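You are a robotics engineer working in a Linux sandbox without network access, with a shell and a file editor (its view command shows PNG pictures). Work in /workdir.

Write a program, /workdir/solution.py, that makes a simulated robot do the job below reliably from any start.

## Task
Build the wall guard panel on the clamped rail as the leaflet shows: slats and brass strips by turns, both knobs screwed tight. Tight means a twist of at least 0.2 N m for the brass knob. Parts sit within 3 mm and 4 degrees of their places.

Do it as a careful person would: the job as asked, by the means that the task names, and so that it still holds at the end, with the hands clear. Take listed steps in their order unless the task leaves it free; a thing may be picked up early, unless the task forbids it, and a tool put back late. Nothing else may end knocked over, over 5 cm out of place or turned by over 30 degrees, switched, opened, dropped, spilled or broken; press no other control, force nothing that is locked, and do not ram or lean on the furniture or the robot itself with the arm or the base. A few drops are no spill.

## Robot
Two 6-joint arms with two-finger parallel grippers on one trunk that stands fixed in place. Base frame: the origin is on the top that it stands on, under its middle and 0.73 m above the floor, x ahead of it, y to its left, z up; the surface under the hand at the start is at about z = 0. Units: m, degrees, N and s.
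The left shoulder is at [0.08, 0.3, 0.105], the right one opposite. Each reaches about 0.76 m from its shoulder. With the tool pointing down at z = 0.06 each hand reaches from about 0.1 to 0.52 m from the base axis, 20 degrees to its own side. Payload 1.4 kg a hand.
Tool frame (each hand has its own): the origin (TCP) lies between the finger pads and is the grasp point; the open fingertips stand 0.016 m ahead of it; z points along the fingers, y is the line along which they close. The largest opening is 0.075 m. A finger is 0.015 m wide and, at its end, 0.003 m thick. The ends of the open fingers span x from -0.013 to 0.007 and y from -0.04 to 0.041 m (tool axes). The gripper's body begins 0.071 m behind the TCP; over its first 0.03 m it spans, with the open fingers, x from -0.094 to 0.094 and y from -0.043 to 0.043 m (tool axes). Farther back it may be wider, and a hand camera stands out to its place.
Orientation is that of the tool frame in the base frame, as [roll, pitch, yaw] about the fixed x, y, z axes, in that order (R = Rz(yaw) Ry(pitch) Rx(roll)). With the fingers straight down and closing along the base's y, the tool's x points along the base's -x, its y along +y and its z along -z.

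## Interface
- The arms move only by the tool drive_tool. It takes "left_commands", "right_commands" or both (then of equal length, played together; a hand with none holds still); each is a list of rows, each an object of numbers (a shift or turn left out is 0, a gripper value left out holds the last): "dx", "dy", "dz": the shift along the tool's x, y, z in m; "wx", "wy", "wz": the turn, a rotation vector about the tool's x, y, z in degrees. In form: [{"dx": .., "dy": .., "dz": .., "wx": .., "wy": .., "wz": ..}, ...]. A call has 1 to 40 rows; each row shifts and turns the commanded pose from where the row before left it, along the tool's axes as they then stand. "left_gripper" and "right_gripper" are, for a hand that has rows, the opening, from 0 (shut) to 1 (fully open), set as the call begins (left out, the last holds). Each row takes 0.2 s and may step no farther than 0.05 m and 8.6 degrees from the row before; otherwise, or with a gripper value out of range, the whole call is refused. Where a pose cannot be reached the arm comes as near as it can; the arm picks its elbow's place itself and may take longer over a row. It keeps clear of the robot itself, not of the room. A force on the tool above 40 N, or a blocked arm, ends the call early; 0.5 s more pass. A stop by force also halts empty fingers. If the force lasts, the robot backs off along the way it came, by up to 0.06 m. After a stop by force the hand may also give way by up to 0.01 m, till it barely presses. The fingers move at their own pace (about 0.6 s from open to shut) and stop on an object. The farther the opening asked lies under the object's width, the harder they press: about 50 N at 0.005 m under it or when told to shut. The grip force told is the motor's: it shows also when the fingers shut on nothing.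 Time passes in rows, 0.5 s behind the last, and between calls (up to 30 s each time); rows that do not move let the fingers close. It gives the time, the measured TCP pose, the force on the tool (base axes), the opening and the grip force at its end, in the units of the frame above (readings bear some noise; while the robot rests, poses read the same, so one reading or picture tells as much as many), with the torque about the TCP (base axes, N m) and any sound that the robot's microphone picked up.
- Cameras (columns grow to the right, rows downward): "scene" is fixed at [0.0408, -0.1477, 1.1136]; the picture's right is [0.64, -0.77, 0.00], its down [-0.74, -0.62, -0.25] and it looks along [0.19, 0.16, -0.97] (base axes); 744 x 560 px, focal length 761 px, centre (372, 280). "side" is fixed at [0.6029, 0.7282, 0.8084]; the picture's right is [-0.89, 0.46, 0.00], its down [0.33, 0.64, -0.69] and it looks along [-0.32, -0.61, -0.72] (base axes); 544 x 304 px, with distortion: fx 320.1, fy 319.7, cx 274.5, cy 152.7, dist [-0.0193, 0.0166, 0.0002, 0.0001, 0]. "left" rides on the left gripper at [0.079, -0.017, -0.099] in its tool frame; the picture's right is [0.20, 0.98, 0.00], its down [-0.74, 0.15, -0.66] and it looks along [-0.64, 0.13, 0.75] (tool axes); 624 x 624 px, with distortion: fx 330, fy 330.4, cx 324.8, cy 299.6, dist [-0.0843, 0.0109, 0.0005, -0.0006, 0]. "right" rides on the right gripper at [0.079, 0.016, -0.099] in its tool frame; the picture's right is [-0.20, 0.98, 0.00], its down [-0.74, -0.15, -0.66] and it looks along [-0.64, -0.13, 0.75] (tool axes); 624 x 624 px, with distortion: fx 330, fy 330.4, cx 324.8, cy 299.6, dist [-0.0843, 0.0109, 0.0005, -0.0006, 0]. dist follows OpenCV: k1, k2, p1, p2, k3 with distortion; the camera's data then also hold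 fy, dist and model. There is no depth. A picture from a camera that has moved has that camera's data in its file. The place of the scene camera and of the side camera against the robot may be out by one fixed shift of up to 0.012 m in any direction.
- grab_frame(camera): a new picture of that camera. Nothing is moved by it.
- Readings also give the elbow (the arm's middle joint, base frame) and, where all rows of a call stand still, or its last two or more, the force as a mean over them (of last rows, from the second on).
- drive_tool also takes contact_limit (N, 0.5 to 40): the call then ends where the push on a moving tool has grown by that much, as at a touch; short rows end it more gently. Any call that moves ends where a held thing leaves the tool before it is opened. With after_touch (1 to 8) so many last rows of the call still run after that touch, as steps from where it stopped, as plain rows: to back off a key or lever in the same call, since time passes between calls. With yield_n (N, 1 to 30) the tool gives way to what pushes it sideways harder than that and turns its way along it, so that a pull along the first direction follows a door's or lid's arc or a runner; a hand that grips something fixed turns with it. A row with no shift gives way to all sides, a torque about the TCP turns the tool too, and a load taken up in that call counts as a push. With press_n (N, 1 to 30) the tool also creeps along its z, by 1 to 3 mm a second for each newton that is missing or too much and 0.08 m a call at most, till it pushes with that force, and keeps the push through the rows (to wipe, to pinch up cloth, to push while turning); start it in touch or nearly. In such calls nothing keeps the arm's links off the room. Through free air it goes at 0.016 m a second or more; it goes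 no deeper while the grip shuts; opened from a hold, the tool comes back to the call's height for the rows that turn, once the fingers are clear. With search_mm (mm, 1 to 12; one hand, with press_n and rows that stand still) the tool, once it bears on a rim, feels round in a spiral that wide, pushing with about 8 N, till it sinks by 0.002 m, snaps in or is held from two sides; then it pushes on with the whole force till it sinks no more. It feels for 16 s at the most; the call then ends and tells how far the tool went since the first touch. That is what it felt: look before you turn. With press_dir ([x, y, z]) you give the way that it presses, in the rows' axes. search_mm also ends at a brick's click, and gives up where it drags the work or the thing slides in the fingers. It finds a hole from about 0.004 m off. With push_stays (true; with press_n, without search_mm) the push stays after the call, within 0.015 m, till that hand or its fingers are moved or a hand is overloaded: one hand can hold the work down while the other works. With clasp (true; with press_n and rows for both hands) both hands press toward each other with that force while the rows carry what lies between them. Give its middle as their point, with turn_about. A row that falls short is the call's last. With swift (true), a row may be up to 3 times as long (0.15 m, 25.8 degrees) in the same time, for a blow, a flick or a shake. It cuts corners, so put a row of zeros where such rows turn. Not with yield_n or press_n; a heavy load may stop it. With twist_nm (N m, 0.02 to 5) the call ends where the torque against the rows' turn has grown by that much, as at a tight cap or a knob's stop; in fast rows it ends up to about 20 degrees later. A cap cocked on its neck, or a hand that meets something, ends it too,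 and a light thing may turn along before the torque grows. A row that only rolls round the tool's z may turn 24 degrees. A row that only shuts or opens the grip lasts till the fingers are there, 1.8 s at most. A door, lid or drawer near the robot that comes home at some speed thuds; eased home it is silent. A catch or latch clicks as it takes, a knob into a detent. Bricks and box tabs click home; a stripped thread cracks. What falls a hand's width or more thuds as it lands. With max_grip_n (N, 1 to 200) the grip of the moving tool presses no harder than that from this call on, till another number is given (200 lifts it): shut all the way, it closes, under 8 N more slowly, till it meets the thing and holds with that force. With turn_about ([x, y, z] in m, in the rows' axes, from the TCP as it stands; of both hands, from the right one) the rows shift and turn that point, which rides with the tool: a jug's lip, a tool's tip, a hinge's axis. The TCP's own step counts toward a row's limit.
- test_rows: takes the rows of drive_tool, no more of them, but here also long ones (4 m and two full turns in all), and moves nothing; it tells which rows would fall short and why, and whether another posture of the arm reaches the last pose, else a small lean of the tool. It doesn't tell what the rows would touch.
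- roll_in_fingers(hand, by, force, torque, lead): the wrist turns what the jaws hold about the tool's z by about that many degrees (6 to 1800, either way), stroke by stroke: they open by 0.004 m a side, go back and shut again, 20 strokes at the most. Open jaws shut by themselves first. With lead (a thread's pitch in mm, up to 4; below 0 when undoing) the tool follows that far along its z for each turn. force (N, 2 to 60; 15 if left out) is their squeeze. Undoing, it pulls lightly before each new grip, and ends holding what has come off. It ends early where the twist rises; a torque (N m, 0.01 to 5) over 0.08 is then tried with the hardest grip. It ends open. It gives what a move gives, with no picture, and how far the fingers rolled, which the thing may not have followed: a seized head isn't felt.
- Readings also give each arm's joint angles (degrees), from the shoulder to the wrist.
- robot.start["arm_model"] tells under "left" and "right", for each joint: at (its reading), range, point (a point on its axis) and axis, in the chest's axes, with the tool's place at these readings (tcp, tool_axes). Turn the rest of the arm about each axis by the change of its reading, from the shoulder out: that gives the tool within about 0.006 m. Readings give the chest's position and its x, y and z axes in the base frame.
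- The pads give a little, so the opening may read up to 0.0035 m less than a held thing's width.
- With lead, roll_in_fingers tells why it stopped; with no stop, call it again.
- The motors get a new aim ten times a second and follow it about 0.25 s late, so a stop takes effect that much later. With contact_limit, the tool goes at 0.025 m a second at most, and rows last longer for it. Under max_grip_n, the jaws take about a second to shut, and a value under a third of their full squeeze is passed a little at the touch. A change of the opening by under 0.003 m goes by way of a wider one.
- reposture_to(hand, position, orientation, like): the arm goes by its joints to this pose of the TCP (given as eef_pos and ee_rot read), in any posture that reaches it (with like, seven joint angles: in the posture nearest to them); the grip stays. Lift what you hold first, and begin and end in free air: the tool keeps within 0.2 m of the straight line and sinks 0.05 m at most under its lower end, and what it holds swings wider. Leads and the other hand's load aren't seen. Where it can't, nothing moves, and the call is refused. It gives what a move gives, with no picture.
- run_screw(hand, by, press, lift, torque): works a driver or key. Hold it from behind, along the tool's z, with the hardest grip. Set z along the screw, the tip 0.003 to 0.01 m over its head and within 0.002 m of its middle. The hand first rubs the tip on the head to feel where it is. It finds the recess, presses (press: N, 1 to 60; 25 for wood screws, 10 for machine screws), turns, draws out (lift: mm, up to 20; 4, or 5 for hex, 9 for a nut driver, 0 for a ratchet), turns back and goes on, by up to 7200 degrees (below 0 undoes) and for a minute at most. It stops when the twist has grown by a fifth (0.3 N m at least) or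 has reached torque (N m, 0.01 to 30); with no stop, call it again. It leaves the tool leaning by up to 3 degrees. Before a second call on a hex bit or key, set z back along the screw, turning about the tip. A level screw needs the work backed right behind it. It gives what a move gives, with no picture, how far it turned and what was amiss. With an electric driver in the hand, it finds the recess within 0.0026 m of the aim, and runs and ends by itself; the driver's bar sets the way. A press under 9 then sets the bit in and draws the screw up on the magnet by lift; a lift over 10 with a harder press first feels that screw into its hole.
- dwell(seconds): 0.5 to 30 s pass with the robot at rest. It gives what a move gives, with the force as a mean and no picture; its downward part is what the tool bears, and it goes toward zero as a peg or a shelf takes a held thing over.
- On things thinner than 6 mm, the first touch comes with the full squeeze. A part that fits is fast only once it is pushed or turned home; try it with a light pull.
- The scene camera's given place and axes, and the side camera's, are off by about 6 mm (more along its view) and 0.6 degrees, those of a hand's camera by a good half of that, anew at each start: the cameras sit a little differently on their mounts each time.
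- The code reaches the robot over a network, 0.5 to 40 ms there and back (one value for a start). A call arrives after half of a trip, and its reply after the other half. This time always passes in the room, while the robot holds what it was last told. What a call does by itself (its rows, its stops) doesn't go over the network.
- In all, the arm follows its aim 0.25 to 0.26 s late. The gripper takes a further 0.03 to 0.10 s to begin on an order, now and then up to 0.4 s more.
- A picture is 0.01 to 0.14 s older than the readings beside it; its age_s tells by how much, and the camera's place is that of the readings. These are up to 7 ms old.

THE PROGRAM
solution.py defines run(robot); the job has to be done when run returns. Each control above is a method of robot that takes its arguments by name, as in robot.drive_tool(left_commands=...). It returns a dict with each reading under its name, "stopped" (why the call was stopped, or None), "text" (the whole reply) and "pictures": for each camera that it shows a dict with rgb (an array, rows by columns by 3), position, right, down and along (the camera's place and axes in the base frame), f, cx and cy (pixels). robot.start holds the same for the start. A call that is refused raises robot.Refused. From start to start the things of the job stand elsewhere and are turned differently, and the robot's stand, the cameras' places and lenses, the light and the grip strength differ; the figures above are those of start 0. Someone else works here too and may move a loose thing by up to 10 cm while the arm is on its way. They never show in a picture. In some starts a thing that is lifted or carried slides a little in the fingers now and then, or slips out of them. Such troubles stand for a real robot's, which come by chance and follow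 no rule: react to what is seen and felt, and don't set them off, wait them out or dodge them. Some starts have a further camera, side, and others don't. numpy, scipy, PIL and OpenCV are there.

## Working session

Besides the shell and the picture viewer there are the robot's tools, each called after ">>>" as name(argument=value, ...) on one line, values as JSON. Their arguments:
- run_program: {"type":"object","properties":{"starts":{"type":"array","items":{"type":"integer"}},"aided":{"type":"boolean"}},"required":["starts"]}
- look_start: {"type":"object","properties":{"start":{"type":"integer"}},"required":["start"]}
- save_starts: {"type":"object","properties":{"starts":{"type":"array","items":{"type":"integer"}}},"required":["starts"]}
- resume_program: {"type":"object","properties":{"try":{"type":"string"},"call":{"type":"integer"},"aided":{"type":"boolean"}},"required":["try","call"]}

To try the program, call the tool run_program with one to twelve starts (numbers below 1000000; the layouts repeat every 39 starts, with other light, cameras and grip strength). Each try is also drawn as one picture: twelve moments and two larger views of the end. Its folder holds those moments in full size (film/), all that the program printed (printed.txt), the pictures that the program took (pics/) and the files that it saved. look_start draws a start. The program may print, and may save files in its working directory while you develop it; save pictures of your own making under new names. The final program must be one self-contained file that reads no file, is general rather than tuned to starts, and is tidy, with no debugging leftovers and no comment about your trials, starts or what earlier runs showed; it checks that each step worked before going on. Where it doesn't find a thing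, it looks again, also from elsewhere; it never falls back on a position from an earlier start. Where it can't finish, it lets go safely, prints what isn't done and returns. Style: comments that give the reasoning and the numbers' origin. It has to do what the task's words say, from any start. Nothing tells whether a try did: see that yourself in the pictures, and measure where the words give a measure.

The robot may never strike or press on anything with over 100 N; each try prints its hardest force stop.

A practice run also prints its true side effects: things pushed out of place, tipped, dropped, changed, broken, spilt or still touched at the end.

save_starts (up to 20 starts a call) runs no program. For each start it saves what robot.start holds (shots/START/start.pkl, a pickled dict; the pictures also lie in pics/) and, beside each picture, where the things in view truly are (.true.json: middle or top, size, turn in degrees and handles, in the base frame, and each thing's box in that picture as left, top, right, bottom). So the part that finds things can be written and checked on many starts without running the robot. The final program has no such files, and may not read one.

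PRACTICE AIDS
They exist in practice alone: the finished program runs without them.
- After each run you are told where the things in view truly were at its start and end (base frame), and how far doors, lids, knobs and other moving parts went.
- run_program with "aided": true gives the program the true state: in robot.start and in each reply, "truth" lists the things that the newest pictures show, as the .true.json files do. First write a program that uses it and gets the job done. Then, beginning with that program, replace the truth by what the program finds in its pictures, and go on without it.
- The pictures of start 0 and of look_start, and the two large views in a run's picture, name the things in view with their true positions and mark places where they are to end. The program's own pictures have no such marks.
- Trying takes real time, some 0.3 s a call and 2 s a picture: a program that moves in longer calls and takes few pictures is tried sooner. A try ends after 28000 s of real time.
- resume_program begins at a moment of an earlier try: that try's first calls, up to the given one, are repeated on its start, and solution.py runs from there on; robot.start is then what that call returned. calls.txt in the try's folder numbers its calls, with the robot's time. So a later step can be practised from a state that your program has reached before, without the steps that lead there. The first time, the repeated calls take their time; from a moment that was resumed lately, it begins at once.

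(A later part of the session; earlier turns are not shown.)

```bash
cd /workdir && cat src/60_bench.py src/70_job.py dev/x2.py dev/note.py dev/rec.py dev/lab.py tmp/p1.py
```

```text
# ------------------------------------------------------------------------- looking and travelling

# Postures (degrees, for the left arm) that keep the whole arm above the tallest thing on the bench, even
# with 9 degrees of error in the wrist. The survey turns every joint widely, as the calibration needs.
LIFTED, PARKED = (0, 18, 58, 80, 0, 0), (0, -45, 100, 80, 0, 0)
SURVEY = [(-21, -41, 101, 81, 11, -19), (-15, -45, 109, 80, 23, -79), (10, -30, 83, 78, 1, -105),
          (8, -18, 71, 79, -8, -95), (-4, 29, 58, 78, 51, -89), (-48, 10, 65, 81, 11, -94),
          (-43, -10, 89, 70, -39, -90), (-6, -14, 110, 14, 56, 110), (-47, -5, 84, 81, -22, 93),
          (-41, -11, 104, 82, -56, 107), (-24, -33, 115, 74, -52, 63)]


def sightlines(eyes, points):
    """What a look from each eye tells about each point: the inverse covariance of its position. Across
    the line of sight it is good to about 0.4 mm and a pixel, along it not at all."""
    lines = points - eyes[..., None, :]
    error = 0.4 * MM + norm(lines) / 330
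    return (np.eye(3) - unit(lines)[..., None] * unit(lines)[..., None, :]) / error[..., None, None] ** 2


class Bench:
    """The robot and what it knows of the things before it."""

    def __init__(self, robot):
        self.robot = robot
        self.arms = [Arm(robot, name) for name in ('left', 'right')]
        self.fixed = [Camera(name, picture) for name, picture in robot.start['pictures'].items()
                      if name not in ('left', 'right')]
        self.jig, self.furniture, self.parts = None, [], []

    def other(self, arm):
        return self.arms[arm is self.arms[0]]

    def visible(self):
        return [self.jig] + self.parts

    def obstacles(self, but=None):
        return [body for body in self.visible() + self.furniture if body is not but]

    def space(self, arm, but=None):
        other = self.other(arm)
        held = [] if other.load is None else [carry(other.tool() @ other.hold, ball_chain(other.load.kind))]
        return Space(arm, self.obstacles(but or arm.load), np.concatenate([other.balls()] + held))

    def picture(self, camera):
        picture = self.robot.grab_frame(camera=camera.name)['pictures'][camera.name]
        for arm in self.arms:
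            if arm.camera is camera:
                arm.locate(camera_pose(picture) @ inv(camera.seat))
        view = View(camera, picture)
        view.postures = [(arm.q, arm.opening) for arm in self.arms]
        self.mask(view)
        return view

    def mask(self, view):
        view.hide(np.concatenate([MAST_BALLS] + [arm.balls(*posture)[SEEN_BY_ITSELF if arm.camera is view.camera else slice(None)]
                                                 for arm, posture in zip(self.arms, view.postures)]))

    def calibrate(self):
        """Surveys the bench with both hands, and from those pictures finds the rail and the errors of arms
        and cameras. Returns the pictures."""
        for arm in self.arms:
            arm.follow([arm.mirror(LIFTED), arm.mirror(PARKED)], 0.2)
        views = [self.picture(camera) for camera in self.fixed]
        self.jig = jig = find_jig(views)
        for arm in self.arms:
            for posture in SURVEY:
                arm.follow([arm.mirror(posture)], 0.25)
                views.append(self.picture(arm.camera))
            arm.follow([arm.mirror(PARKED)], 0.25)
        for camera in self.fixed + [arm.camera for arm in self.arms]:
            aim_roughly([view for view in views if view.camera is camera], jig)
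        for reaches in ((10, 6), (5, 3)):
            align(views, {jig: spread([1e-5, 1e-5, 3 * DEG], [0.02, 0.02, 1e-5])}, [jig], reaches)
            learn(views)
            for view in views:
                self.mask(view)
        self.furniture = [Body(ROOM, jig.T), Body(LEAFLET, jig.T @ shift(0.115) @ spin('y', 35 * DEG))]
        return views

    def refine(self, views):
        """With the parts as further landmarks, the calibration gets its final form."""
        for reaches in ((5, 3), (3,)):
            left_over = align(views, {part: part.doubt(2 * MM, 2 * MM) for part in self.parts}, self.visible(), reaches, [self.jig])
            learn(views, left_over if len(reaches) == 1 else None)

    def travel(self, arm, goal):
        """Takes the arm, with its load, around all things to this posture."""
        carried = np.zeros((0, 4)) if arm.load is None else carry(arm.hold, ball_chain(arm.load.kind))
        way = self.space(arm).way(goal, arm.opening, carried)
        if way is None:
            raise Setback(f'the {arm.name} arm finds no free way')
        for posture in way:
            arm.follow([posture], 0.22 if arm.load is None else 0.15)
        if arm.load is not None:
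            arm.load.T = arm.tool() @ arm.hold

    def vantages(self, arm, points, known, busy=np.zeros((0, 4)), screens=np.zeros((0, 4))):
        """Postures from which the arm's camera adds most to what is known (inverse covariances) of these points,
        the best first. The arm keeps off the busy balls; the screens are balls that hide things."""
        view = arm.camera.blank_view(arm.hand(np.eye(4), arm.opening)[:-10])
        seat = arm.camera.true_seat(arm.camera.errors)
        q = random_postures(12000)
        q = np.r_[[arm.q], np.clip(arm.q + RANDOM.normal(0, 12 * DEG, (500, 6)), q.min(0), q.max(0)), q]
        eyes = arm.tool(q) @ seat
        seen = apply(inv(eyes), points)
        shown = view.shows(seen)[1] & (norm(seen) > 0.09) & (norm(seen[..., :2]) < 0.8 * seen[..., 2])
        useful = shown.any(1) & (eyes[:, 2, 3] > 0.08)
        q, eyes, shown = q[useful], eyes[useful, :3, 3], shown[useful]

        def worth():
            gain = np.linalg.slogdet(known + sightlines(eyes, points) * shown[..., None, None])[1] - np.linalg.slogdet(known)[1]
            return np.sqrt(np.maximum(gain, 0)).mean(1) * (1 - 0.03 * norm(q - arm.q))

        best = np.argsort(-worth())[:400]
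        space = self.space(arm)
        best = best[Space(arm, space.bodies, np.r_[space.balls, busy]).clearance(q[best], arm.opening) > 0.02][:120]
        q, eyes, shown = q[best], eyes[best], shown[best]
        lines = eyes[:, None] - points
        steps = np.linspace(0.025, norm(lines), 25)[..., None]
        rays = np.concatenate([points + steps * unit(lines), np.full_like(steps, 2 * MM)], -1)
        shown &= gaps_around(rays, self.obstacles(self.other(arm).load), screens).min(0) > 0
        return q[np.argsort(-worth())]

    def go_to_any(self, arm, postures):
        """Travels to the first of the postures that there is a way to."""
        for posture in postures[:4]:
            try:
                if np.abs(posture - arm.q).max() > 0.5 * DEG:
                    self.travel(arm, posture)
                return
            except Setback as setback:
                reason = setback
        raise Setback(f'the {arm.name} arm finds no place to look from') if not len(postures) else reason

    def measure(self, part, doubt, views, reaches=(12, 7, 4, 3)):
        """Aligns the part with these pictures. Returns the share of its edges that they show."""
        bodies = self.visible()
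        align(views, {part: doubt}, bodies, reaches, [body for body in bodies if body is not part])
        shown, total = agreement(views, part, bodies)
        return shown / (total + 10)


# -------------------------------------------------------------------------------------- the job

class Job(Bench):
    """The steps of the work."""

    def loose(self, kind):
        return [part for part in self.parts if part.kind is kind and not part.built]

    def plan(self, parts, routes, bound=12.0):
        """The best plan for any of the parts with either arm; routes(arm) gives the routes to choose from."""
        best = None
        for part in parts:
            for arm in self.arms:
                best = best_plan(Space(arm, self.obstacles(part)), part, routes(arm), best.cost if best else bound) or best
        return best

    def post_observer(self, plan):
        """Puts the idle arm where it is out of the way and sees the part as it goes in."""
        arm, route = plan.arm, plan.route
        points = apply(route.poses[0], route.marks)
        hover = arm.solve(route.poses[0] @ plan.grasp)
        eye = (arm.tool(hover) @ arm.camera.seat)[:3, 3]
        known = np.diag(np.array([4, 4, 1.5]) ** -2.0) / MM ** 2 + 0.1 * sightlines(eye, points)
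        busy = np.concatenate([arm.balls(plan.postures(), plan.opening)[:, ::2].reshape(-1, 4),
                               carry(np.r_[route.poses, [plan.part.T]], ball_chain(plan.part.kind)).reshape(-1, 4)])
        observer = self.other(arm)
        self.go_to_any(observer, self.vantages(observer, points, known, busy, arm.balls(hover, plan.width)))

    def take(self, plan):
        """Checks from just above that the part is still there, then takes and lifts it."""
        arm, part = plan.arm, plan.part
        arm.grip(plan.opening)
        self.travel(arm, plan.postures()[0])
        before = part.T
        views = [self.picture(arm.camera)]
        share = self.measure(part, spread([0.3 * DEG, 0.3 * DEG, 1.5 * DEG], [2 * MM, 2 * MM, 0.5 * MM]), views, (8, 5, 3))
        note('take', plan, share, offset(part.T, before), views)
        if share < 0.5:
            raise Setback(f'the {part.kind.name} is not where it was')
        learn(views)
        poses = pick_poses(part.T @ plan.grasp)
        arm.glide(poses[:2])
        arm.home_in(poses[2], within=MM)
        arm.grip(0)
        note('grip', arm)
        arm.load, arm.hold = part, inv(arm.tool()) @ part.T
        arm.glide(poses[3:])
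        note('lift', arm)

    def measure_load(self, arm):
        """Finds how the part sits in the fingers, from the hand's own camera and the others."""
        views = [self.picture(camera) for camera in (arm.camera, self.other(arm).camera, self.fixed[0])]
        part, tool = arm.load, arm.tool()
        part.T = before = tool @ arm.hold
        # Between the pads it can slide, and turn about the line of closing, far more than anything else.
        to_part = linalg.block_diag(tool[:3, :3], tool[:3, :3])
        to_part[3:, :3] = np.cross(tool[:3, :3].T, part.T[:3, 3] - tool[:3, 3]).T
        doubt = to_part @ spread(np.array([1, 4, 1]) * DEG, np.array([4, 1.5, 4]) * MM) @ to_part.T
        share = self.measure(part, doubt, views)
        note('load', arm, share, offset(part.T, before), views)
        if share < 0.5:
            raise Setback(f'the {part.kind.name} is not seen in the fingers')
        arm.hold = inv(tool) @ part.T

    def miss(self, arm, T, marks):
        """How far each mark of the held part is from where the pose T puts it."""
        return apply(arm.tool() @ arm.hold, marks) - apply(T, marks)

    def line_up(self, arm, T, marks, within):
        """Measures and corrects until the marks of the held part are where the pose T puts them."""
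        for _ in range(4):
            self.measure_load(arm)
            miss = norm(self.miss(arm, T, marks)).max()
            arm.home_in(T @ inv(arm.hold), apply(arm.hold, marks)[0])
            note('lined', self.miss(arm, T, marks), miss)
            if miss < within:
                return

    def let_go(self, arm, width):
        """Opens the fingers a little and draws the hand away, straight back or straight up."""
        part, tool = arm.load, arm.tool()
        arm.grip(width + 8 * MM)
        arm.load = None
        ends = [tool @ shift(z=-0.05), shift(z=max(0.04, 0.195 - tool[2, 3])) @ tool, shift(z=0.03) @ tool]
        ways = [arm.solve(between(tool, end)) for end in ends]
        gaps = [self.space(arm).clearance(way, arm.opening) if leeway(way).min() > 0 else -np.ones(1) for way in ways]
        arm.glide([ends[np.argmax([2 * gap.min() + gap[-1] for gap in gaps])]], 0.08)

    def put_in(self, plan):
        arm, part, route = plan.arm, plan.part, plan.route
        self.travel(arm, arm.solve(route.poses[0] @ inv(arm.hold)))
        self.line_up(arm, route.poses[0], route.marks, 2.5 * MM)
        entry = {STILE: 2, RAIL: 3}.get(part.kind, 4)
        for T in route.poses[1:entry]:
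            note('entry', arm.glide([T @ inv(arm.hold)], 0.025, free=False), arm)
        self.measure_load(arm)
        note('in', self.miss(arm, route.poses[entry - 1], route.marks), 0)
        note('down', arm.glide(route.poses[entry:plan.last + 1] @ inv(arm.hold), 0.05, free=False), arm)
        part.T = route.poses[-1]
        self.let_go(arm, plan.width)
        views = [self.picture(camera) for camera in (arm.camera, self.other(arm).camera)]
        share = self.measure(part, part.doubt(2 * MM, 2 * MM), views)
        note('seat', arm, share, offset(part.T, route.poses[-1]), views)
        part.built = route.builds

    def place(self, parts, routes):
        plan = self.plan(parts, routes)
        if plan is None:
            raise Setback('no plan')
        self.post_observer(plan)
        self.take(plan)
        self.put_in(plan)
        return plan
def run(robot):
    global JOB
    robot=Recorder(robot); JOB=job=Job(robot)
    try:
        views=job.calibrate(); job.parts,_=find_parts(views,job.jig,[job.jig],KIT); job.refine(views)
        note('found',len(job.parts),_tm.process_time()); snapshot(job)
        sides=[1,-1]
        while sides:
            p=job.place(job.loose(STILE),lambda a:[r for s in sides for r in stile_routes(job.jig,s)])
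            sides.remove(np.sign((inv(job.jig.T)@p.part.T)[1,3])); snapshot(job)
        z=FOOT
        for k in [SLAT,STRIP]*2:
            job.place([b for b in job.loose(k) if abs(b.T[2,2])>.5],lambda a:bar_routes(job.jig,k,z,a.side)); z+=2*k.half[2]; snapshot(job)
    except Setback as e: print('SETBACK',e)
    finally: robot.save(); print(_tm.process_time())
np.set_printoptions(precision=1,suppress=True,linewidth=220); cv2.setNumThreads(1)
JOB=None; _N=[0]
def _f(d): return np.r_[d[:3]/DEG,d[3:]/MM]
def _describe(p):
    T=p.part.T@p.grasp; U=p.route.poses[p.last]@p.grasp; L=2 if p.part.kind is KNOB else p.part.kind.half.argmax(); c=apply(p.grasp,np.array([[-MM,0,.012]]))[0]
    return f"{p.part.kind.name} {((p.part.T[:3,3]-JOB.jig.T[:3,3])/MM).round()} {p.arm.name[0]}{p.cost:.1f}(t{np.arccos(-T[2,2])/DEG:.0f}/{np.arccos(-U[2,2])/DEG:.0f} u{abs(c[L])/MM:.0f} w{p.width/MM:.0f} fall{(p.route.poses[p.last]-p.route.poses[-1])[2,3]/MM:.0f})"
def note(tag,*a):
    o=[]; r=JOB.robot
    for x in a:
        if isinstance(x,Plan): o.append(_describe(x))
        elif isinstance(x,Arm): o.append(f"{x.name[0]} w{x.opening/MM:.1f} g{x.reply[x.name+'_grasp_force']:.0f} F{np.array(x.reply[x.name+'_wrist_force'])}")
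        elif isinstance(x,list) and x and isinstance(x[0],View):
            ims=[]
            for v in x:
                im=(255*(v.rgb[...,::-1]/255.)**0.7).astype('u1').copy(); B=JOB.visible(); e=Edges(v,B,B); pl,w=e.candidates(3); ok=(w*np.exp(-.5*pl**2)).max(1,initial=0)>.1
                for p,k in zip(e.pixels.round().astype(int),ok): im[p[1],p[0]]=(0,255,0) if k else (255,0,255)
                ims.append(cv2.copyMakeBorder(im[:624,:800],0,624-min(624,len(im)),0,0,0)); o.append(f"{v.camera.name[0]}{norm(offset(v.T,v.expected)[3:])/MM:.1f}")
            cv2.imwrite(f'n{r.n:04d}_{tag}.jpg',np.hstack(ims),[cv2.IMWRITE_JPEG_QUALITY,92])
        elif isinstance(x,np.ndarray): o.append(str(_f(x) if x.shape==(6,) else (x/MM).ravel()))
        elif isinstance(x,float): o.append(f'{x:.2f}' if abs(x)>.03 else f'{x/MM:.1f}mm')
        else: o.append(str(x))
    print(f'{r.n:4d} {r.now:4.0f}s {tag:5s}',' '.join(o),flush=True)
def snapshot(job):
    """dev only: the job's knowledge, so that resume_program can go on from this call"""
    K={k:k.name for k in KIT}
    S=dict(jig=job.jig.T,parts=[(p.kind.name,p.T,p.built) for p in job.parts],cams={c.name:(c.errors,c.doubt) for c in job.fixed+[a.camera for a in job.arms]},
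        arms=[(a.aim,a.droop,a.drag,a.camera.seat) for a in job.arms],start=job.robot.start if 'pictures' in job.robot.start else None,leaflet=job.furniture[1].T)
    _pk.dump(S,open(f'snap{job.robot.n}.pkl','wb')); print('SNAP',job.robot.n)
import pickle as _pk, time as _tm
class Recorder:
    """dev only: logs every call (without the pixels)"""
    def __init__(s,robot):
        s._r=robot; s.start=robot.start; s.Refused=robot.Refused; s.log=[]; s.n=0; s.now=robot.start.get('time',0); s.npic=0
        s.log.append(('start',{},s.strip(robot.start)))
    def strip(s,r): return {k:({c:{a:b for a,b in p.items() if a!='rgb'} for c,p in v.items()} if k=='pictures' else v) for k,v in r.items()}
    def __getattr__(s,name):
        f=getattr(s._r,name)
        def call(**kw):
            r=f(**kw); s.n+=1; s.now=r.get('time',s.now); s.npic+=len(r.get('pictures',{}))
            s.log.append((name,kw,s.strip(r)))
            for k in r:
                if 'reach' in k: print('   !',k,r[k])
            if r['stopped']: print('   STOP',s.n,r['stopped'])
            for l in r['text'].split('\n'):
                if 'sound' in l or 'heard' in l: print('   SOUND',s.n,l)
            return r
        return call
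    def save(s): _pk.dump(s.log,open('log.pkl','wb'))
import os; os.environ['OMP_NUM_THREADS']=os.environ['OPENBLAS_NUM_THREADS']='1'
import sys; sys.path.insert(0,'/workdir/dev')
from sol import *
import sol,pickle,glob,json,time
cv2.setNumThreads(1)
np.set_printoptions(precision=2,suppress=True,linewidth=200)
FX={int(k):v for k,v in json.load(open('/workdir/dev/fx.json')).items()}
def load(run):
    run=glob.glob('/workdir/runs/'+run)[0]
    log=pickle.load(open(run+'/log.pkl','rb')); fs=sorted(glob.glob(run+'/pics/*.png'),key=lambda f:int(os.path.basename(f).split('_')[0]))
    for c,p in log[0][2]['pictures'].items(): p['file']=run+f'/pics/000_{c}.png'
    fs=[f for f in fs if '/000_' not in f]
    for n,kw,r in log[1:]:
        for c,p in r.get('pictures',{}).items(): p['file']=fs.pop(0); assert c in p['file']
    return log
def rgb(p): p=dict(p); p['rgb']=np.ascontiguousarray(cv2.imread(p['file'])[...,::-1]); return p
def truth(start):
    T={}
    for f in sorted(glob.glob(f'/workdir/shots/{start%39}/pics/*.true.json')):
        for t in json.load(open(f))['things']: T[(t['name'],tuple(t['centre']))]=t
    return list(T.values())
KINDS={'grooved stile':STILE,'teak slat':SLAT,'brass strip':STRIP,'top rail':RAIL,'brass knob':KNOB}
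def tbodies(start):
    return [Body(KINDS[t['name']],shift(*t['centre'])@spin('z',t['yaw']*DEG)@spin('x',t['tilt']*DEG if t['tilt']==90 else 0)) for t in truth(start) if t['name'] in KINDS and (t['tilt']<30 or t['tilt']==90)]
def show(v,bodies=(),balls=None,k=1.5,world=None):
    im=cv2.resize((255*(v.rgb[...,::-1]/255.)**0.65).astype('u1'),None,fx=k,fy=k,interpolation=cv2.INTER_CUBIC)
    if len(bodies):
        e=Edges(v,list(bodies),world or list(bodies)); pl,w=e.candidates(3); ok=(w*np.exp(-.5*pl**2)).max(1)>.1
        for p,o in zip(e.pixels,ok): cv2.circle(im,tuple(int(a) for a in((p+.5)*k-.5)*8),8,(0,255,0) if o else (255,0,255),-1,cv2.LINE_AA,3)
    if balls is not None:
        m=cv2.resize((v.robot_depth<9).astype('u1'),None,fx=4*k,fy=4*k,interpolation=cv2.INTER_NEAREST)
        cv2.drawContours(im,cv2.findContours(m,cv2.RETR_LIST,cv2.CHAIN_APPROX_NONE)[0],-1,(0,255,255),1)
    return im
def sheet(ims,cols,f='/workdir/tmp/a.png'):
    h=max(i.shape[0] for i in ims);w=max(i.shape[1] for i in ims); ims=[np.pad(i,((0,h-i.shape[0]),(0,w-i.shape[1]),(0,0))) for i in ims]
    ims+=[0*ims[0]]*(-len(ims)%cols); cv2.imwrite(f,np.vstack([np.hstack(ims[i:i+cols]) for i in range(0,len(ims),cols)]))
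def survey_views(run):
    log=load(run)
    class R: start=log[0][2]
    arms={n:Arm(R,n) for n in('left','right')}; cams={n:a.camera for n,a in arms.items()}
    for c,p in R.start['pictures'].items(): cams.setdefault(c,Camera(c,p))
    V=[]
    for n,kw,r in log[1:]:
        if 'time' in r:
            for a in arms.values(): a.read(r)
        for c,p in r.get('pictures',{}).items():
            v=View(cams[c],rgb(p)); v.state={n:(a.q,a.opening) for n,a in arms.items()}; V.append(v)
    def rehide():
        for v in V:
            for n,a in arms.items(): a.q,a.opening=v.state[n]
            v.hide(np.concatenate([a.balls()[slice(ARM_COUNT,-10) if n==v.camera.name else slice(None)] for n,a in arms.items()]+[MAST_BALLS]))
    rehide()
    return arms,V,rehide
def calibrated(s):
    arms,V,rehide=survey_views(f'007_start{s}'); V=V[:24]
    Ts,J,err=pickle.load(open(f'/workdir/tmp/cal{s}.pkl','rb'))
    for v,T in zip(V,Ts): v.camera.errors=err[v.camera.name]; v.predict(); v.T=T
    rehide(); return arms,V,Body(JIG,J),rehide
def zoom(v,P,bodies,world=None,r=60,k=4,gam=.65):
    c=v.pixel(apply(inv(v.T),np.array([P]))[0]).round().astype(int); M=np.array([[k,0,-(c[0]-r)*k+(k-1)/2],[0,k,-(c[1]-r)*k+(k-1)/2]],float)
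    im=cv2.warpAffine((255*(v.rgb[...,::-1]/255.)**gam).astype('u1'),M,(2*r*k,2*r*k),flags=cv2.INTER_CUBIC)
    if len(bodies):
        e=Edges(v,list(bodies),world or list(bodies),spacing=3)
        for p in e.pixels: cv2.circle(im,tuple(int(a) for a in (M@[*p,1])*8),7,(255,0,0),-1,cv2.LINE_AA,3)
    return im
def nearest(V,P,n):
    d=[norm(v.T[:3,3]-P)/v.focal[0] if v.shows(apply(inv(v.T),np.array([P])+[[0,0,0],[.01,0,0],[0,.01,0],[-.01,-.01,0]]))[1].all() else 9 for v in V]
    return [V[i] for i in np.argsort(d)[:n]]
def world(s):
    """arms (uncalibrated), jig, room, parts of layout s from the truth"""
    st=pickle.load(open(f'/workdir/shots/{s}/start.pkl','rb'))
    class R: start=st
    arms=[Arm(R,n) for n in('left','right')]; jig=Body(JIG,shift(*FX[s]))
    room=[Body(ROOM,jig.T),Body(LEAFLET,jig.T@shift(.115)@spin('y',35*DEG))]
    f=f'/workdir/tmp/parts{s}.pkl'
    if os.path.exists(f):
        G=shift(*FX[s])@inv(pickle.load(open(f'/workdir/tmp/cal{s}.pkl','rb'))[1]); K={k.name:k for k in KIT}
        P=[Body(K[n],G@T) for n,T in pickle.load(open(f,'rb'))]; B=tbodies(s)
        P=[next((b for b in B if b.kind is p.kind and norm(b.T[:3,3]-p.T[:3,3])<.01),p) if p.kind is not STILE else p for p in P]
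    else: P=tbodies(s)
    return arms,jig,room,P
def describe(p):
    if p is None: return '--'
    T=p.part.T@p.grasp; U=p.route.poses[p.last]@p.grasp; L=2 if p.part.kind is KNOB else p.part.kind.half.argmax(); c=apply(p.grasp,np.array([[-MM,0,.012]]))[0]
    return f"{p.arm.name[0]}{p.cost:.1f}(t{np.arccos(-T[2,2])/DEG:.0f}/{np.arccos(-U[2,2])/DEG:.0f} u{abs(c[L])/MM:.0f} w{p.width/MM:.0f}"+(f" fall{(p.route.poses[p.last]-p.route.poses[-1])[2,3]/MM:.0f}" if p.last<len(p.route.poses)-1 else '')+')'
import sys; sys.path.insert(0,'/workdir/dev')
from lab import *
for s in map(int,sys.argv[1:]):
    arms,jig,room,P=world(s); t0=time.process_time(); o=[]
    def plan(parts,routes):
        best=None
        for p in parts:
            for a in arms:
                sp=Space(a,[jig]+room+[b for b in P if b is not p])
                best=best_plan(sp,p,routes(a),best.cost if best else 12) or best
        return best
    def loose(k): return [b for b in P if b.kind is k and not b.built]
    def put(p,T): p.T=T; p.built=True
    st=loose(STILE)
    for b in st: o.append('ST '+' '.join(describe(plan([b],lambda a:stile_routes(jig,sd))) for sd in(1,-1)))
    for b,sd in zip(st,(1,-1)): put(b,stile_routes(jig,sd)[0].poses[-1])
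    z=FOOT; o.append('\n   ')
    for k in [SLAT,STRIP]*5:
        L=loose(k); flat=[b for b in L if abs(b.T[2,2])<.5]; R=lambda a:bar_routes(jig,k,z,a.side)
        p=plan(flat,R) or plan([b for b in L if b not in flat][:1],R)
        if L: o.append(describe(p))
        if p: put(p.part,p.route.poses[-1])
        else: P.append(Body(k,bar_routes(jig,k,z,1)[0].poses[-1])); P[-1].built=True
        z+=2*k.half[2]
    P[:]=[b for b in P if b.built or b.kind in(RAIL,KNOB)]
    b=loose(RAIL)[0]; o.append('\n    RAIL '+describe(plan([b],lambda a:rail_routes(jig,a.side)))); put(b,rail_routes(jig,1)[0].poses[-1])
    for b in loose(KNOB): o.append('KN '+' '.join(describe(plan([b],lambda a:knob_routes(jig,sd))) for sd in(1,-1)))
    print(s,FX[s],' '.join(o),f't{time.process_time()-t0:.0f}',flush=True)
```

```bash
cd /workdir && cat runs/008_start19/printed.txt | cut -c1-200; ls runs/008_start19 | head -100; ls runs/008_start19/film
```

```text
  50   69s found 15 33.73
SNAP 50
  56  110s take  stile [81. 24. 75.] r0.9(t66/66 u2 w36 fall0) 0.94 [ 0.1  0.1 -0.3  0.3  0.7 -0.3] r1.8
  59  114s grip  r w35.3 g58 F[ 0.   0.1 -0.7]
  60  115s lift  r w35.3 g59 F[ 0.7 -0.5 -1.6]
  65  120s load  r w35.3 g59 F[ 0.2 -0.6 -1.6] 0.88 [-0.5  0.   0.1  0.9  1.   0.1] r0.8 l1.0 s2.0
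  70  125s lined [-0.7  0.5  0. ] 0.8mm
  71  127s entry [ 0.2 -0.2 -0.4 -0.3  0.1  0.8] r w35.3 g58 F[-1.   0.7 -0.5]
  74  127s load  r w35.3 g58 F[-1.   0.7 -0.5] 0.88 [ 0.1  0.1 -0.1  0.3 -0.1 -0.4] r0.9 l1.2 s1.8
  74  127s in    [-0.3  0.4  1.4] 0
  75  132s down  [ 0.6 -1.8 -0.5  0.9  0.5  7.2] r w35.3 g58 F[-0.9  1.   0.6]
  79  135s seat  r w43.3 g0 F[-0.2  0.2 -0.6] 0.96 [ 0.1  0.1  0.2  0.5 -0.6  1.5] r2.1 l1.6
SNAP 79
  84  144s take  stile [ 97. -83.  75.] l1.1(t66/66 u13 w28 fall0) 0.92 [ 0.  -0.   0.1 -0.3 -0.1 -0.3] l1.3
  87  148s grip  l w27.7 g58 F[-0.2  0.3 -0.1]
  88  149s lift  l w27.7 g58 F[ 0.2  0.1 -1.1]
  93  153s load  l w27.7 g58 F[-0.1  1.2 -1.7] 0.94 [ 0.7  0.8  0.2  1.  -1.2  2.1] l1.0 r1.4 s5.5
  98  159s lined [-0.2  1.2  1.7] 2.3mm
  99  161s entry [-0.5 -0.1  0.2 -0.8  0.6  3.9] l w27.7 g58 F[ 0.6 -0.1  1.1]
 102  161s load  l w27.7 g58 F[ 0.6 -0.1  1.1] 0.93 [-0.1 -0.  -0.1 -0.7 -0.4 -0.5] l0.6 r1.4 s4.2
 102  161s in    [-0.7 -0.5  3.1] 0
 103  166s down  [-17.2  -3.8  -2.7  -5.9 -11.5 135.4] l w27.7 g58 F[-6.8 17.8 16.4]
 107  170s seat  l w35.7 g0 F[ 0.4 -0.3 -0.3] 0.84 [ 0.   0.4 -5.9 -2.6  1.3  3. ] l1.0 r1.4
SNAP 107
 113  183s take  slat [-20. 280.  15.] l3.2(t36/36 u55 w10 fall4) 0.90 [ 0.   0.1 -0.2 -0.2 -0.2  0.1] l1.6
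 116  186s grip  l w9.1 g58 F[0.  0.8 0.9]
 117  188s lift  l w9.1 g58 F[-0.6  0.2 -1. ]
 123  197s load  l w9.1 g58 F[-0.7  0.8 -1. ] 0.94 [ 0.5 -1.6  0.6 -1.9 -2.5  1.1] l1.0 r0.2 s3.5
 128  202s lined [ 0.1 -0.3  1.8  1.3 -0.2  2.3] 6.8mm
 131  202s load  l w9.1 g58 F[-1.  -0.1 -0.5] 0.94 [-0.3 -0.2 -0.1  0.1  0.2  0.5] l0.6 r0.2 s3.9
 136  207s lined [-1.6  0.5  0.9 -0.2  0.5 -0.3] 3.7mm
 139  207s load  l w9.1 g58 F[0.3 0.8 0. ] 0.94 [-0.3 -0.   0.1  1.6  1.   0.2] l1.0 r0.1 s3.7
 144  212s lined [ 1.1 -0.9 -2.   0.4 -0.9 -2.3] 3.2mm
 147  212s load  l w9.1 g58 F[ 1.1 -0.8  1.4] 0.94 [ 0.2  0.1  0.  -0.2 -0.4 -0.5] l0.8 r0.1 s3.6
 152  217s lined [-0.2  2.8 -1.8 -0.8  2.7 -4.3] 3.6mm
 153  219s entry [-0.  -0.1  0.1  0.7 -1.2  2.9] l w9.1 g58 F[ 0.5 -0.3 -0.1]
 154  220s entry [-0.2 -0.1 -0.1 -0.1 -2.3  2.2] l w9.1 g58 F[-0.3 -0.9  0.7]
 155  222s entry [-0.5 -0.3 -0.2 -0.9 -1.6  3.2] l w9.1 g58 F[-1.   1.4 -0.5]
 158  222s load  l w9.1 g58 F[-1.   1.4 -0.5] 0.92 [-0.2 -0.4  0.   0.3  0.1  0.3] l0.9 r0.3 s1.8
 158  222s in    [ 0.8 -1.6  1.3  0.1 -1.6  4.2] 0
 159  227s down  [-0.  -0.1  0.2 -1.  -2.6  3.9] l w9.1 g59 F[-0.4  1.5  0.5]
 163  231s seat  l w17.9 g0 F[-1.2  0.7 -0.5] 0.87 [-0.4 -0.2  0.   0.1 -0.5  0.8] l0.8 r0.3
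SNAP 163
 169  248s take  brass strip [ -20. -318.   11.] r4.7(t18/18 u40 w10 fall0) 0.89 [-0.  -0.   0.   0.9  0.4  0.3] r1.1
 173  252s grip  r w9.1 g58 F[ 0.2 -0.6  1.8]
 174  254s lift  r w9.1 g58 F[ 0.9 -0.1 -1. ]
 180  262s load  r w9.1 g58 F[-1.  -1.1 -1.3] 0.95 [-0.3 -0.1  0.1 -0.5  0.5  1.7] r0.3 l0.7 s1.8
 185  268s lined [-0.7  0.6  0.9 -2.3  0.6  0.6] 3.4mm
 188  268s load  r w9.1 g58 F[-1.4  0.5 -1.7] 0.94 [ 0.1  0.  -0.1  1.  -1.2 -0.1] r1.2 l0.7 s1.8
 193  273s lined [ 1.1  0.7 -1.1  0.7  0.7 -1.2] 2.1mm
 194  274s entry [-0.1 -0.1 -0.3 -0.   0.9 -1.3] r w9.1 g58 F[0.3 0.6 0.8]
 195  275s entry [-0.2 -0.   0.1  0.1 -0.4 -1.1] r w9.1 g58 F[ 0.   0.4 -0.3]
 196  277s entry [ 0.3 -0.3 -0.2 -0.5  0.5  2.2] r w9.1 g58 F[-0.1 -0.6 -1.4]
 199  277s load  r w9.1 g58 F[-0.1 -0.6 -1.4] 0.95 [-0.2  0.1 -0.2 -0.1  1.1  0.5] r1.0 l1.0 s1.4
 199  277s in    [-1.7  2.8  2.4 -0.7  2.8  2.9] 0
 200  281s down  [ 0.4 -0.4 -0.3  0.5  1.2  3.7] r w9.1 g58 F[1.1 0.7 3.5]
 204  285s seat  r w18.2 g0 F[-2.5 -0.9 -1.8] 0.81 [-0.1  0.1  0.3  0.3  0.8  0.5] r0.5 l0.5
SNAP 204
 210  304s take  slat [-19. 243.  15.] l2.9(t36/36 u55 w10 fall0) 0.92 [-0.   0.  -0.1  0.2 -0.6  0.3] l0.7
 217  311s grip  l w9.1 g58 F[-0.1 -0.8  0.5]
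 218  313s lift  l w9.1 g58 F[ 1.  -0.4 -0.5]
 224  320s load  l w9.1 g58 F[-0.1  0.4 -0.2] 0.92 [ 0.3 -1.1  0.1  1.  -0.5  1.8] l1.0 r1.8 s2.9
 229  326s lined [-2.5  1.5  3.2 -1.2  1.4  2.8] 8.0mm
 232  326s load  l w9.1 g58 F[ 2.5 -2.8  1.4] 0.89 [ 0.7 -0.1  0.2 -1.1  0.1 -1.1] l0.7 r1.7 s2.9
 237  331s lined [ 2.3 -1.4 -1.4  0.9 -1.3  1.3] 5.0mm
 240  331s load  l w9.1 g58 F[ 0.1  0.4 -0.5] 0.85 [ 0.2 -0.   0.1 -0.3  0.3  0.1] l0.8 r1.1 s3.0
 245  337s lined [ 0.1  0.2 -0.8  0.3  0.2 -1.8] 2.6mm
 248  337s load  l w9.1 g58 F[0.6 0.  0.3] 0.89 [ 0.2 -0.1  0.2  1.4  0.5 -0.1] l0.9 r1.2 s2.7
 253  342s lined [ 0.1 -2.  -1.   0.7 -1.9  0.3] 3.9mm
 254  344s entry [ 0.3  0.4 -0.2  0.1  1.6  0.9] l w9.1 g58 F[ 1.1 -0.9 -0.2]
 255  345s entry [-0.   0.3 -0.3  0.5  1.   1.3] l w9.1 g58 F[-0.6 -0.1 -1.8]
 256  346s entry [-0.1  0.3 -0.4 -1.9  0.   3.4] l w9.1 g58 F[-2.6  1.8 -2.3]
 259  346s load  l w9.1 g58 F[-2.6  1.8 -2.3] 0.87 [ 0.1  0.2  0.1 -0.1  0.6  0.9] l0.8 r0.8 s2.3
 259  346s in    [-0.5  0.9  4.1 -1.5  0.9  4. ] 0
 260  350s down  [ 0.5  0.3  0.2 -0.4  0.4  3.8] l w9.1 g59 F[ 0.3 -0.2  1.8]
 264  354s seat  l w17.9 g0 F[-0.5  1.5 -0.9] 0.83 [-0.1 -0.  -0.1 -0.   0.   0.5] l0.2 r0.8
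SNAP 264
 269  371s take  brass strip [-70. -92.   6.] r5.3(t18/18 u44 w10 fall0) 0.92 [ 0.  -0.   0.2 -0.2  0.2  0.2] r0.6
 272  375s grip  r w8.7 g58 F[-0.8 -1.2 -0.1]
 273  376s lift  r w8.7 g58 F[-0.5  0.7 -1.2]
 278  380s load  r w8.7 g58 F[-1.2 -0.3 -1.5] 0.93 [-0.4  0.3  0.2 -0.8  0.8  1. ] r0.4 l0.5 s2.7
 283  386s lined [-1.1  0.8  1.3 -2.6  0.8  1.2] 5.4mm
 286  386s load  r w8.7 g58 F[2.2 1.2 0.8] 0.95 [ 0.1  0.3 -0.1  1.1 -0.8 -0.3] r1.1 l0.5 s2.5
 291  391s lined [ 0.4  0.7 -0.4 -1.3  0.7 -0.2] 3.0mm
 294  391s load  r w8.7 g58 F[ 0.2  0.5 -0.3] 0.95 [-0.   0.2  0.  -0.5  0.   0. ] r0.7 l0.5 s2.5
 299  396s lined [ 0.6  0.7 -1.2  1.8  0.7 -0.3] 3.1mm
 302  396s load  r w8.7 g58 F[-0.7  0.9 -1.1] 0.95 [-0.  -0.2  0.1 -0.6  0.8  0. ] r0.4 l0.5 s2.5
 307  401s lined [ 0.8  1.5 -1.3 -0.1  1.4 -0.1] 3.0mm
 308  403s entry [ 0.1 -0.1 -0.2  0.  -0.3  0.3] r w8.7 g58 F[0.8 0.3 0.1]
 309  404s entry [ 0.1 -0.2 -0.1 -0.1  0.2  0.8] r w8.7 g58 F[0.7 1.  0.6]
 310  405s entry [ 0.4 -0.3 -0.1  0.2  0.6  2. ] r w8.7 g58 F[-1.1 -1.5 -1.2]
 313  405s load  r w8.7 g58 F[-1.1 -1.5 -1.2] 0.94 [ 0.  -0.1 -0.2  0.4  1.   0.6] r0.5 l0.4 s2.5
 313  405s in    [-0.5  2.9  1.6  0.5  2.9  3.5] 0
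 314  409s down  [ 0.8 -0.9 -0.2  0.1  2.2  8.1] r w8.7 g59 F[ 0.8 -1.5  4.7]
 318  412s seat  r w17.9 g0 F[-1.2 -0.9 -2. ] 0.94 [-0.5 -0.3 -0.2  0.6  0.6  1.2] r0.7 l0.7
SNAP 318
66.20128638
calls.txt
film
film.png
log.pkl
n0056_take.jpg
n0065_load.jpg
n0074_load.jpg
n0079_seat.jpg
n0084_take.jpg
n0093_load.jpg
n0102_load.jpg
n0107_seat.jpg
n0113_take.jpg
n0123_load.jpg
n0131_load.jpg
n0139_load.jpg
n0147_load.jpg
n0158_load.jpg
n0163_seat.jpg
n0169_take.jpg
n0180_load.jpg
n0188_load.jpg
n0199_load.jpg
n0204_seat.jpg
n0210_take.jpg
n0224_load.jpg
n0232_load.jpg
n0240_load.jpg
n0248_load.jpg
n0259_load.jpg
n0264_seat.jpg
n0269_take.jpg
n0278_load.jpg
n0286_load.jpg
n0294_load.jpg
n0302_load.jpg
n0313_load.jpg
n0318_seat.jpg
pics
printed.txt
snap107.pkl
snap163.pkl
snap204.pkl
snap264.pkl
snap318.pkl
snap50.pkl
snap79.pkl
solution.py
00_0s.png
01_19s.png
02_48s.png
03_120s.png
04_144s.png
05_170s.png
06_202s.png
07_239s.png
08_277s.png
09_337s.png
10_386s.png
11_413s.png
```

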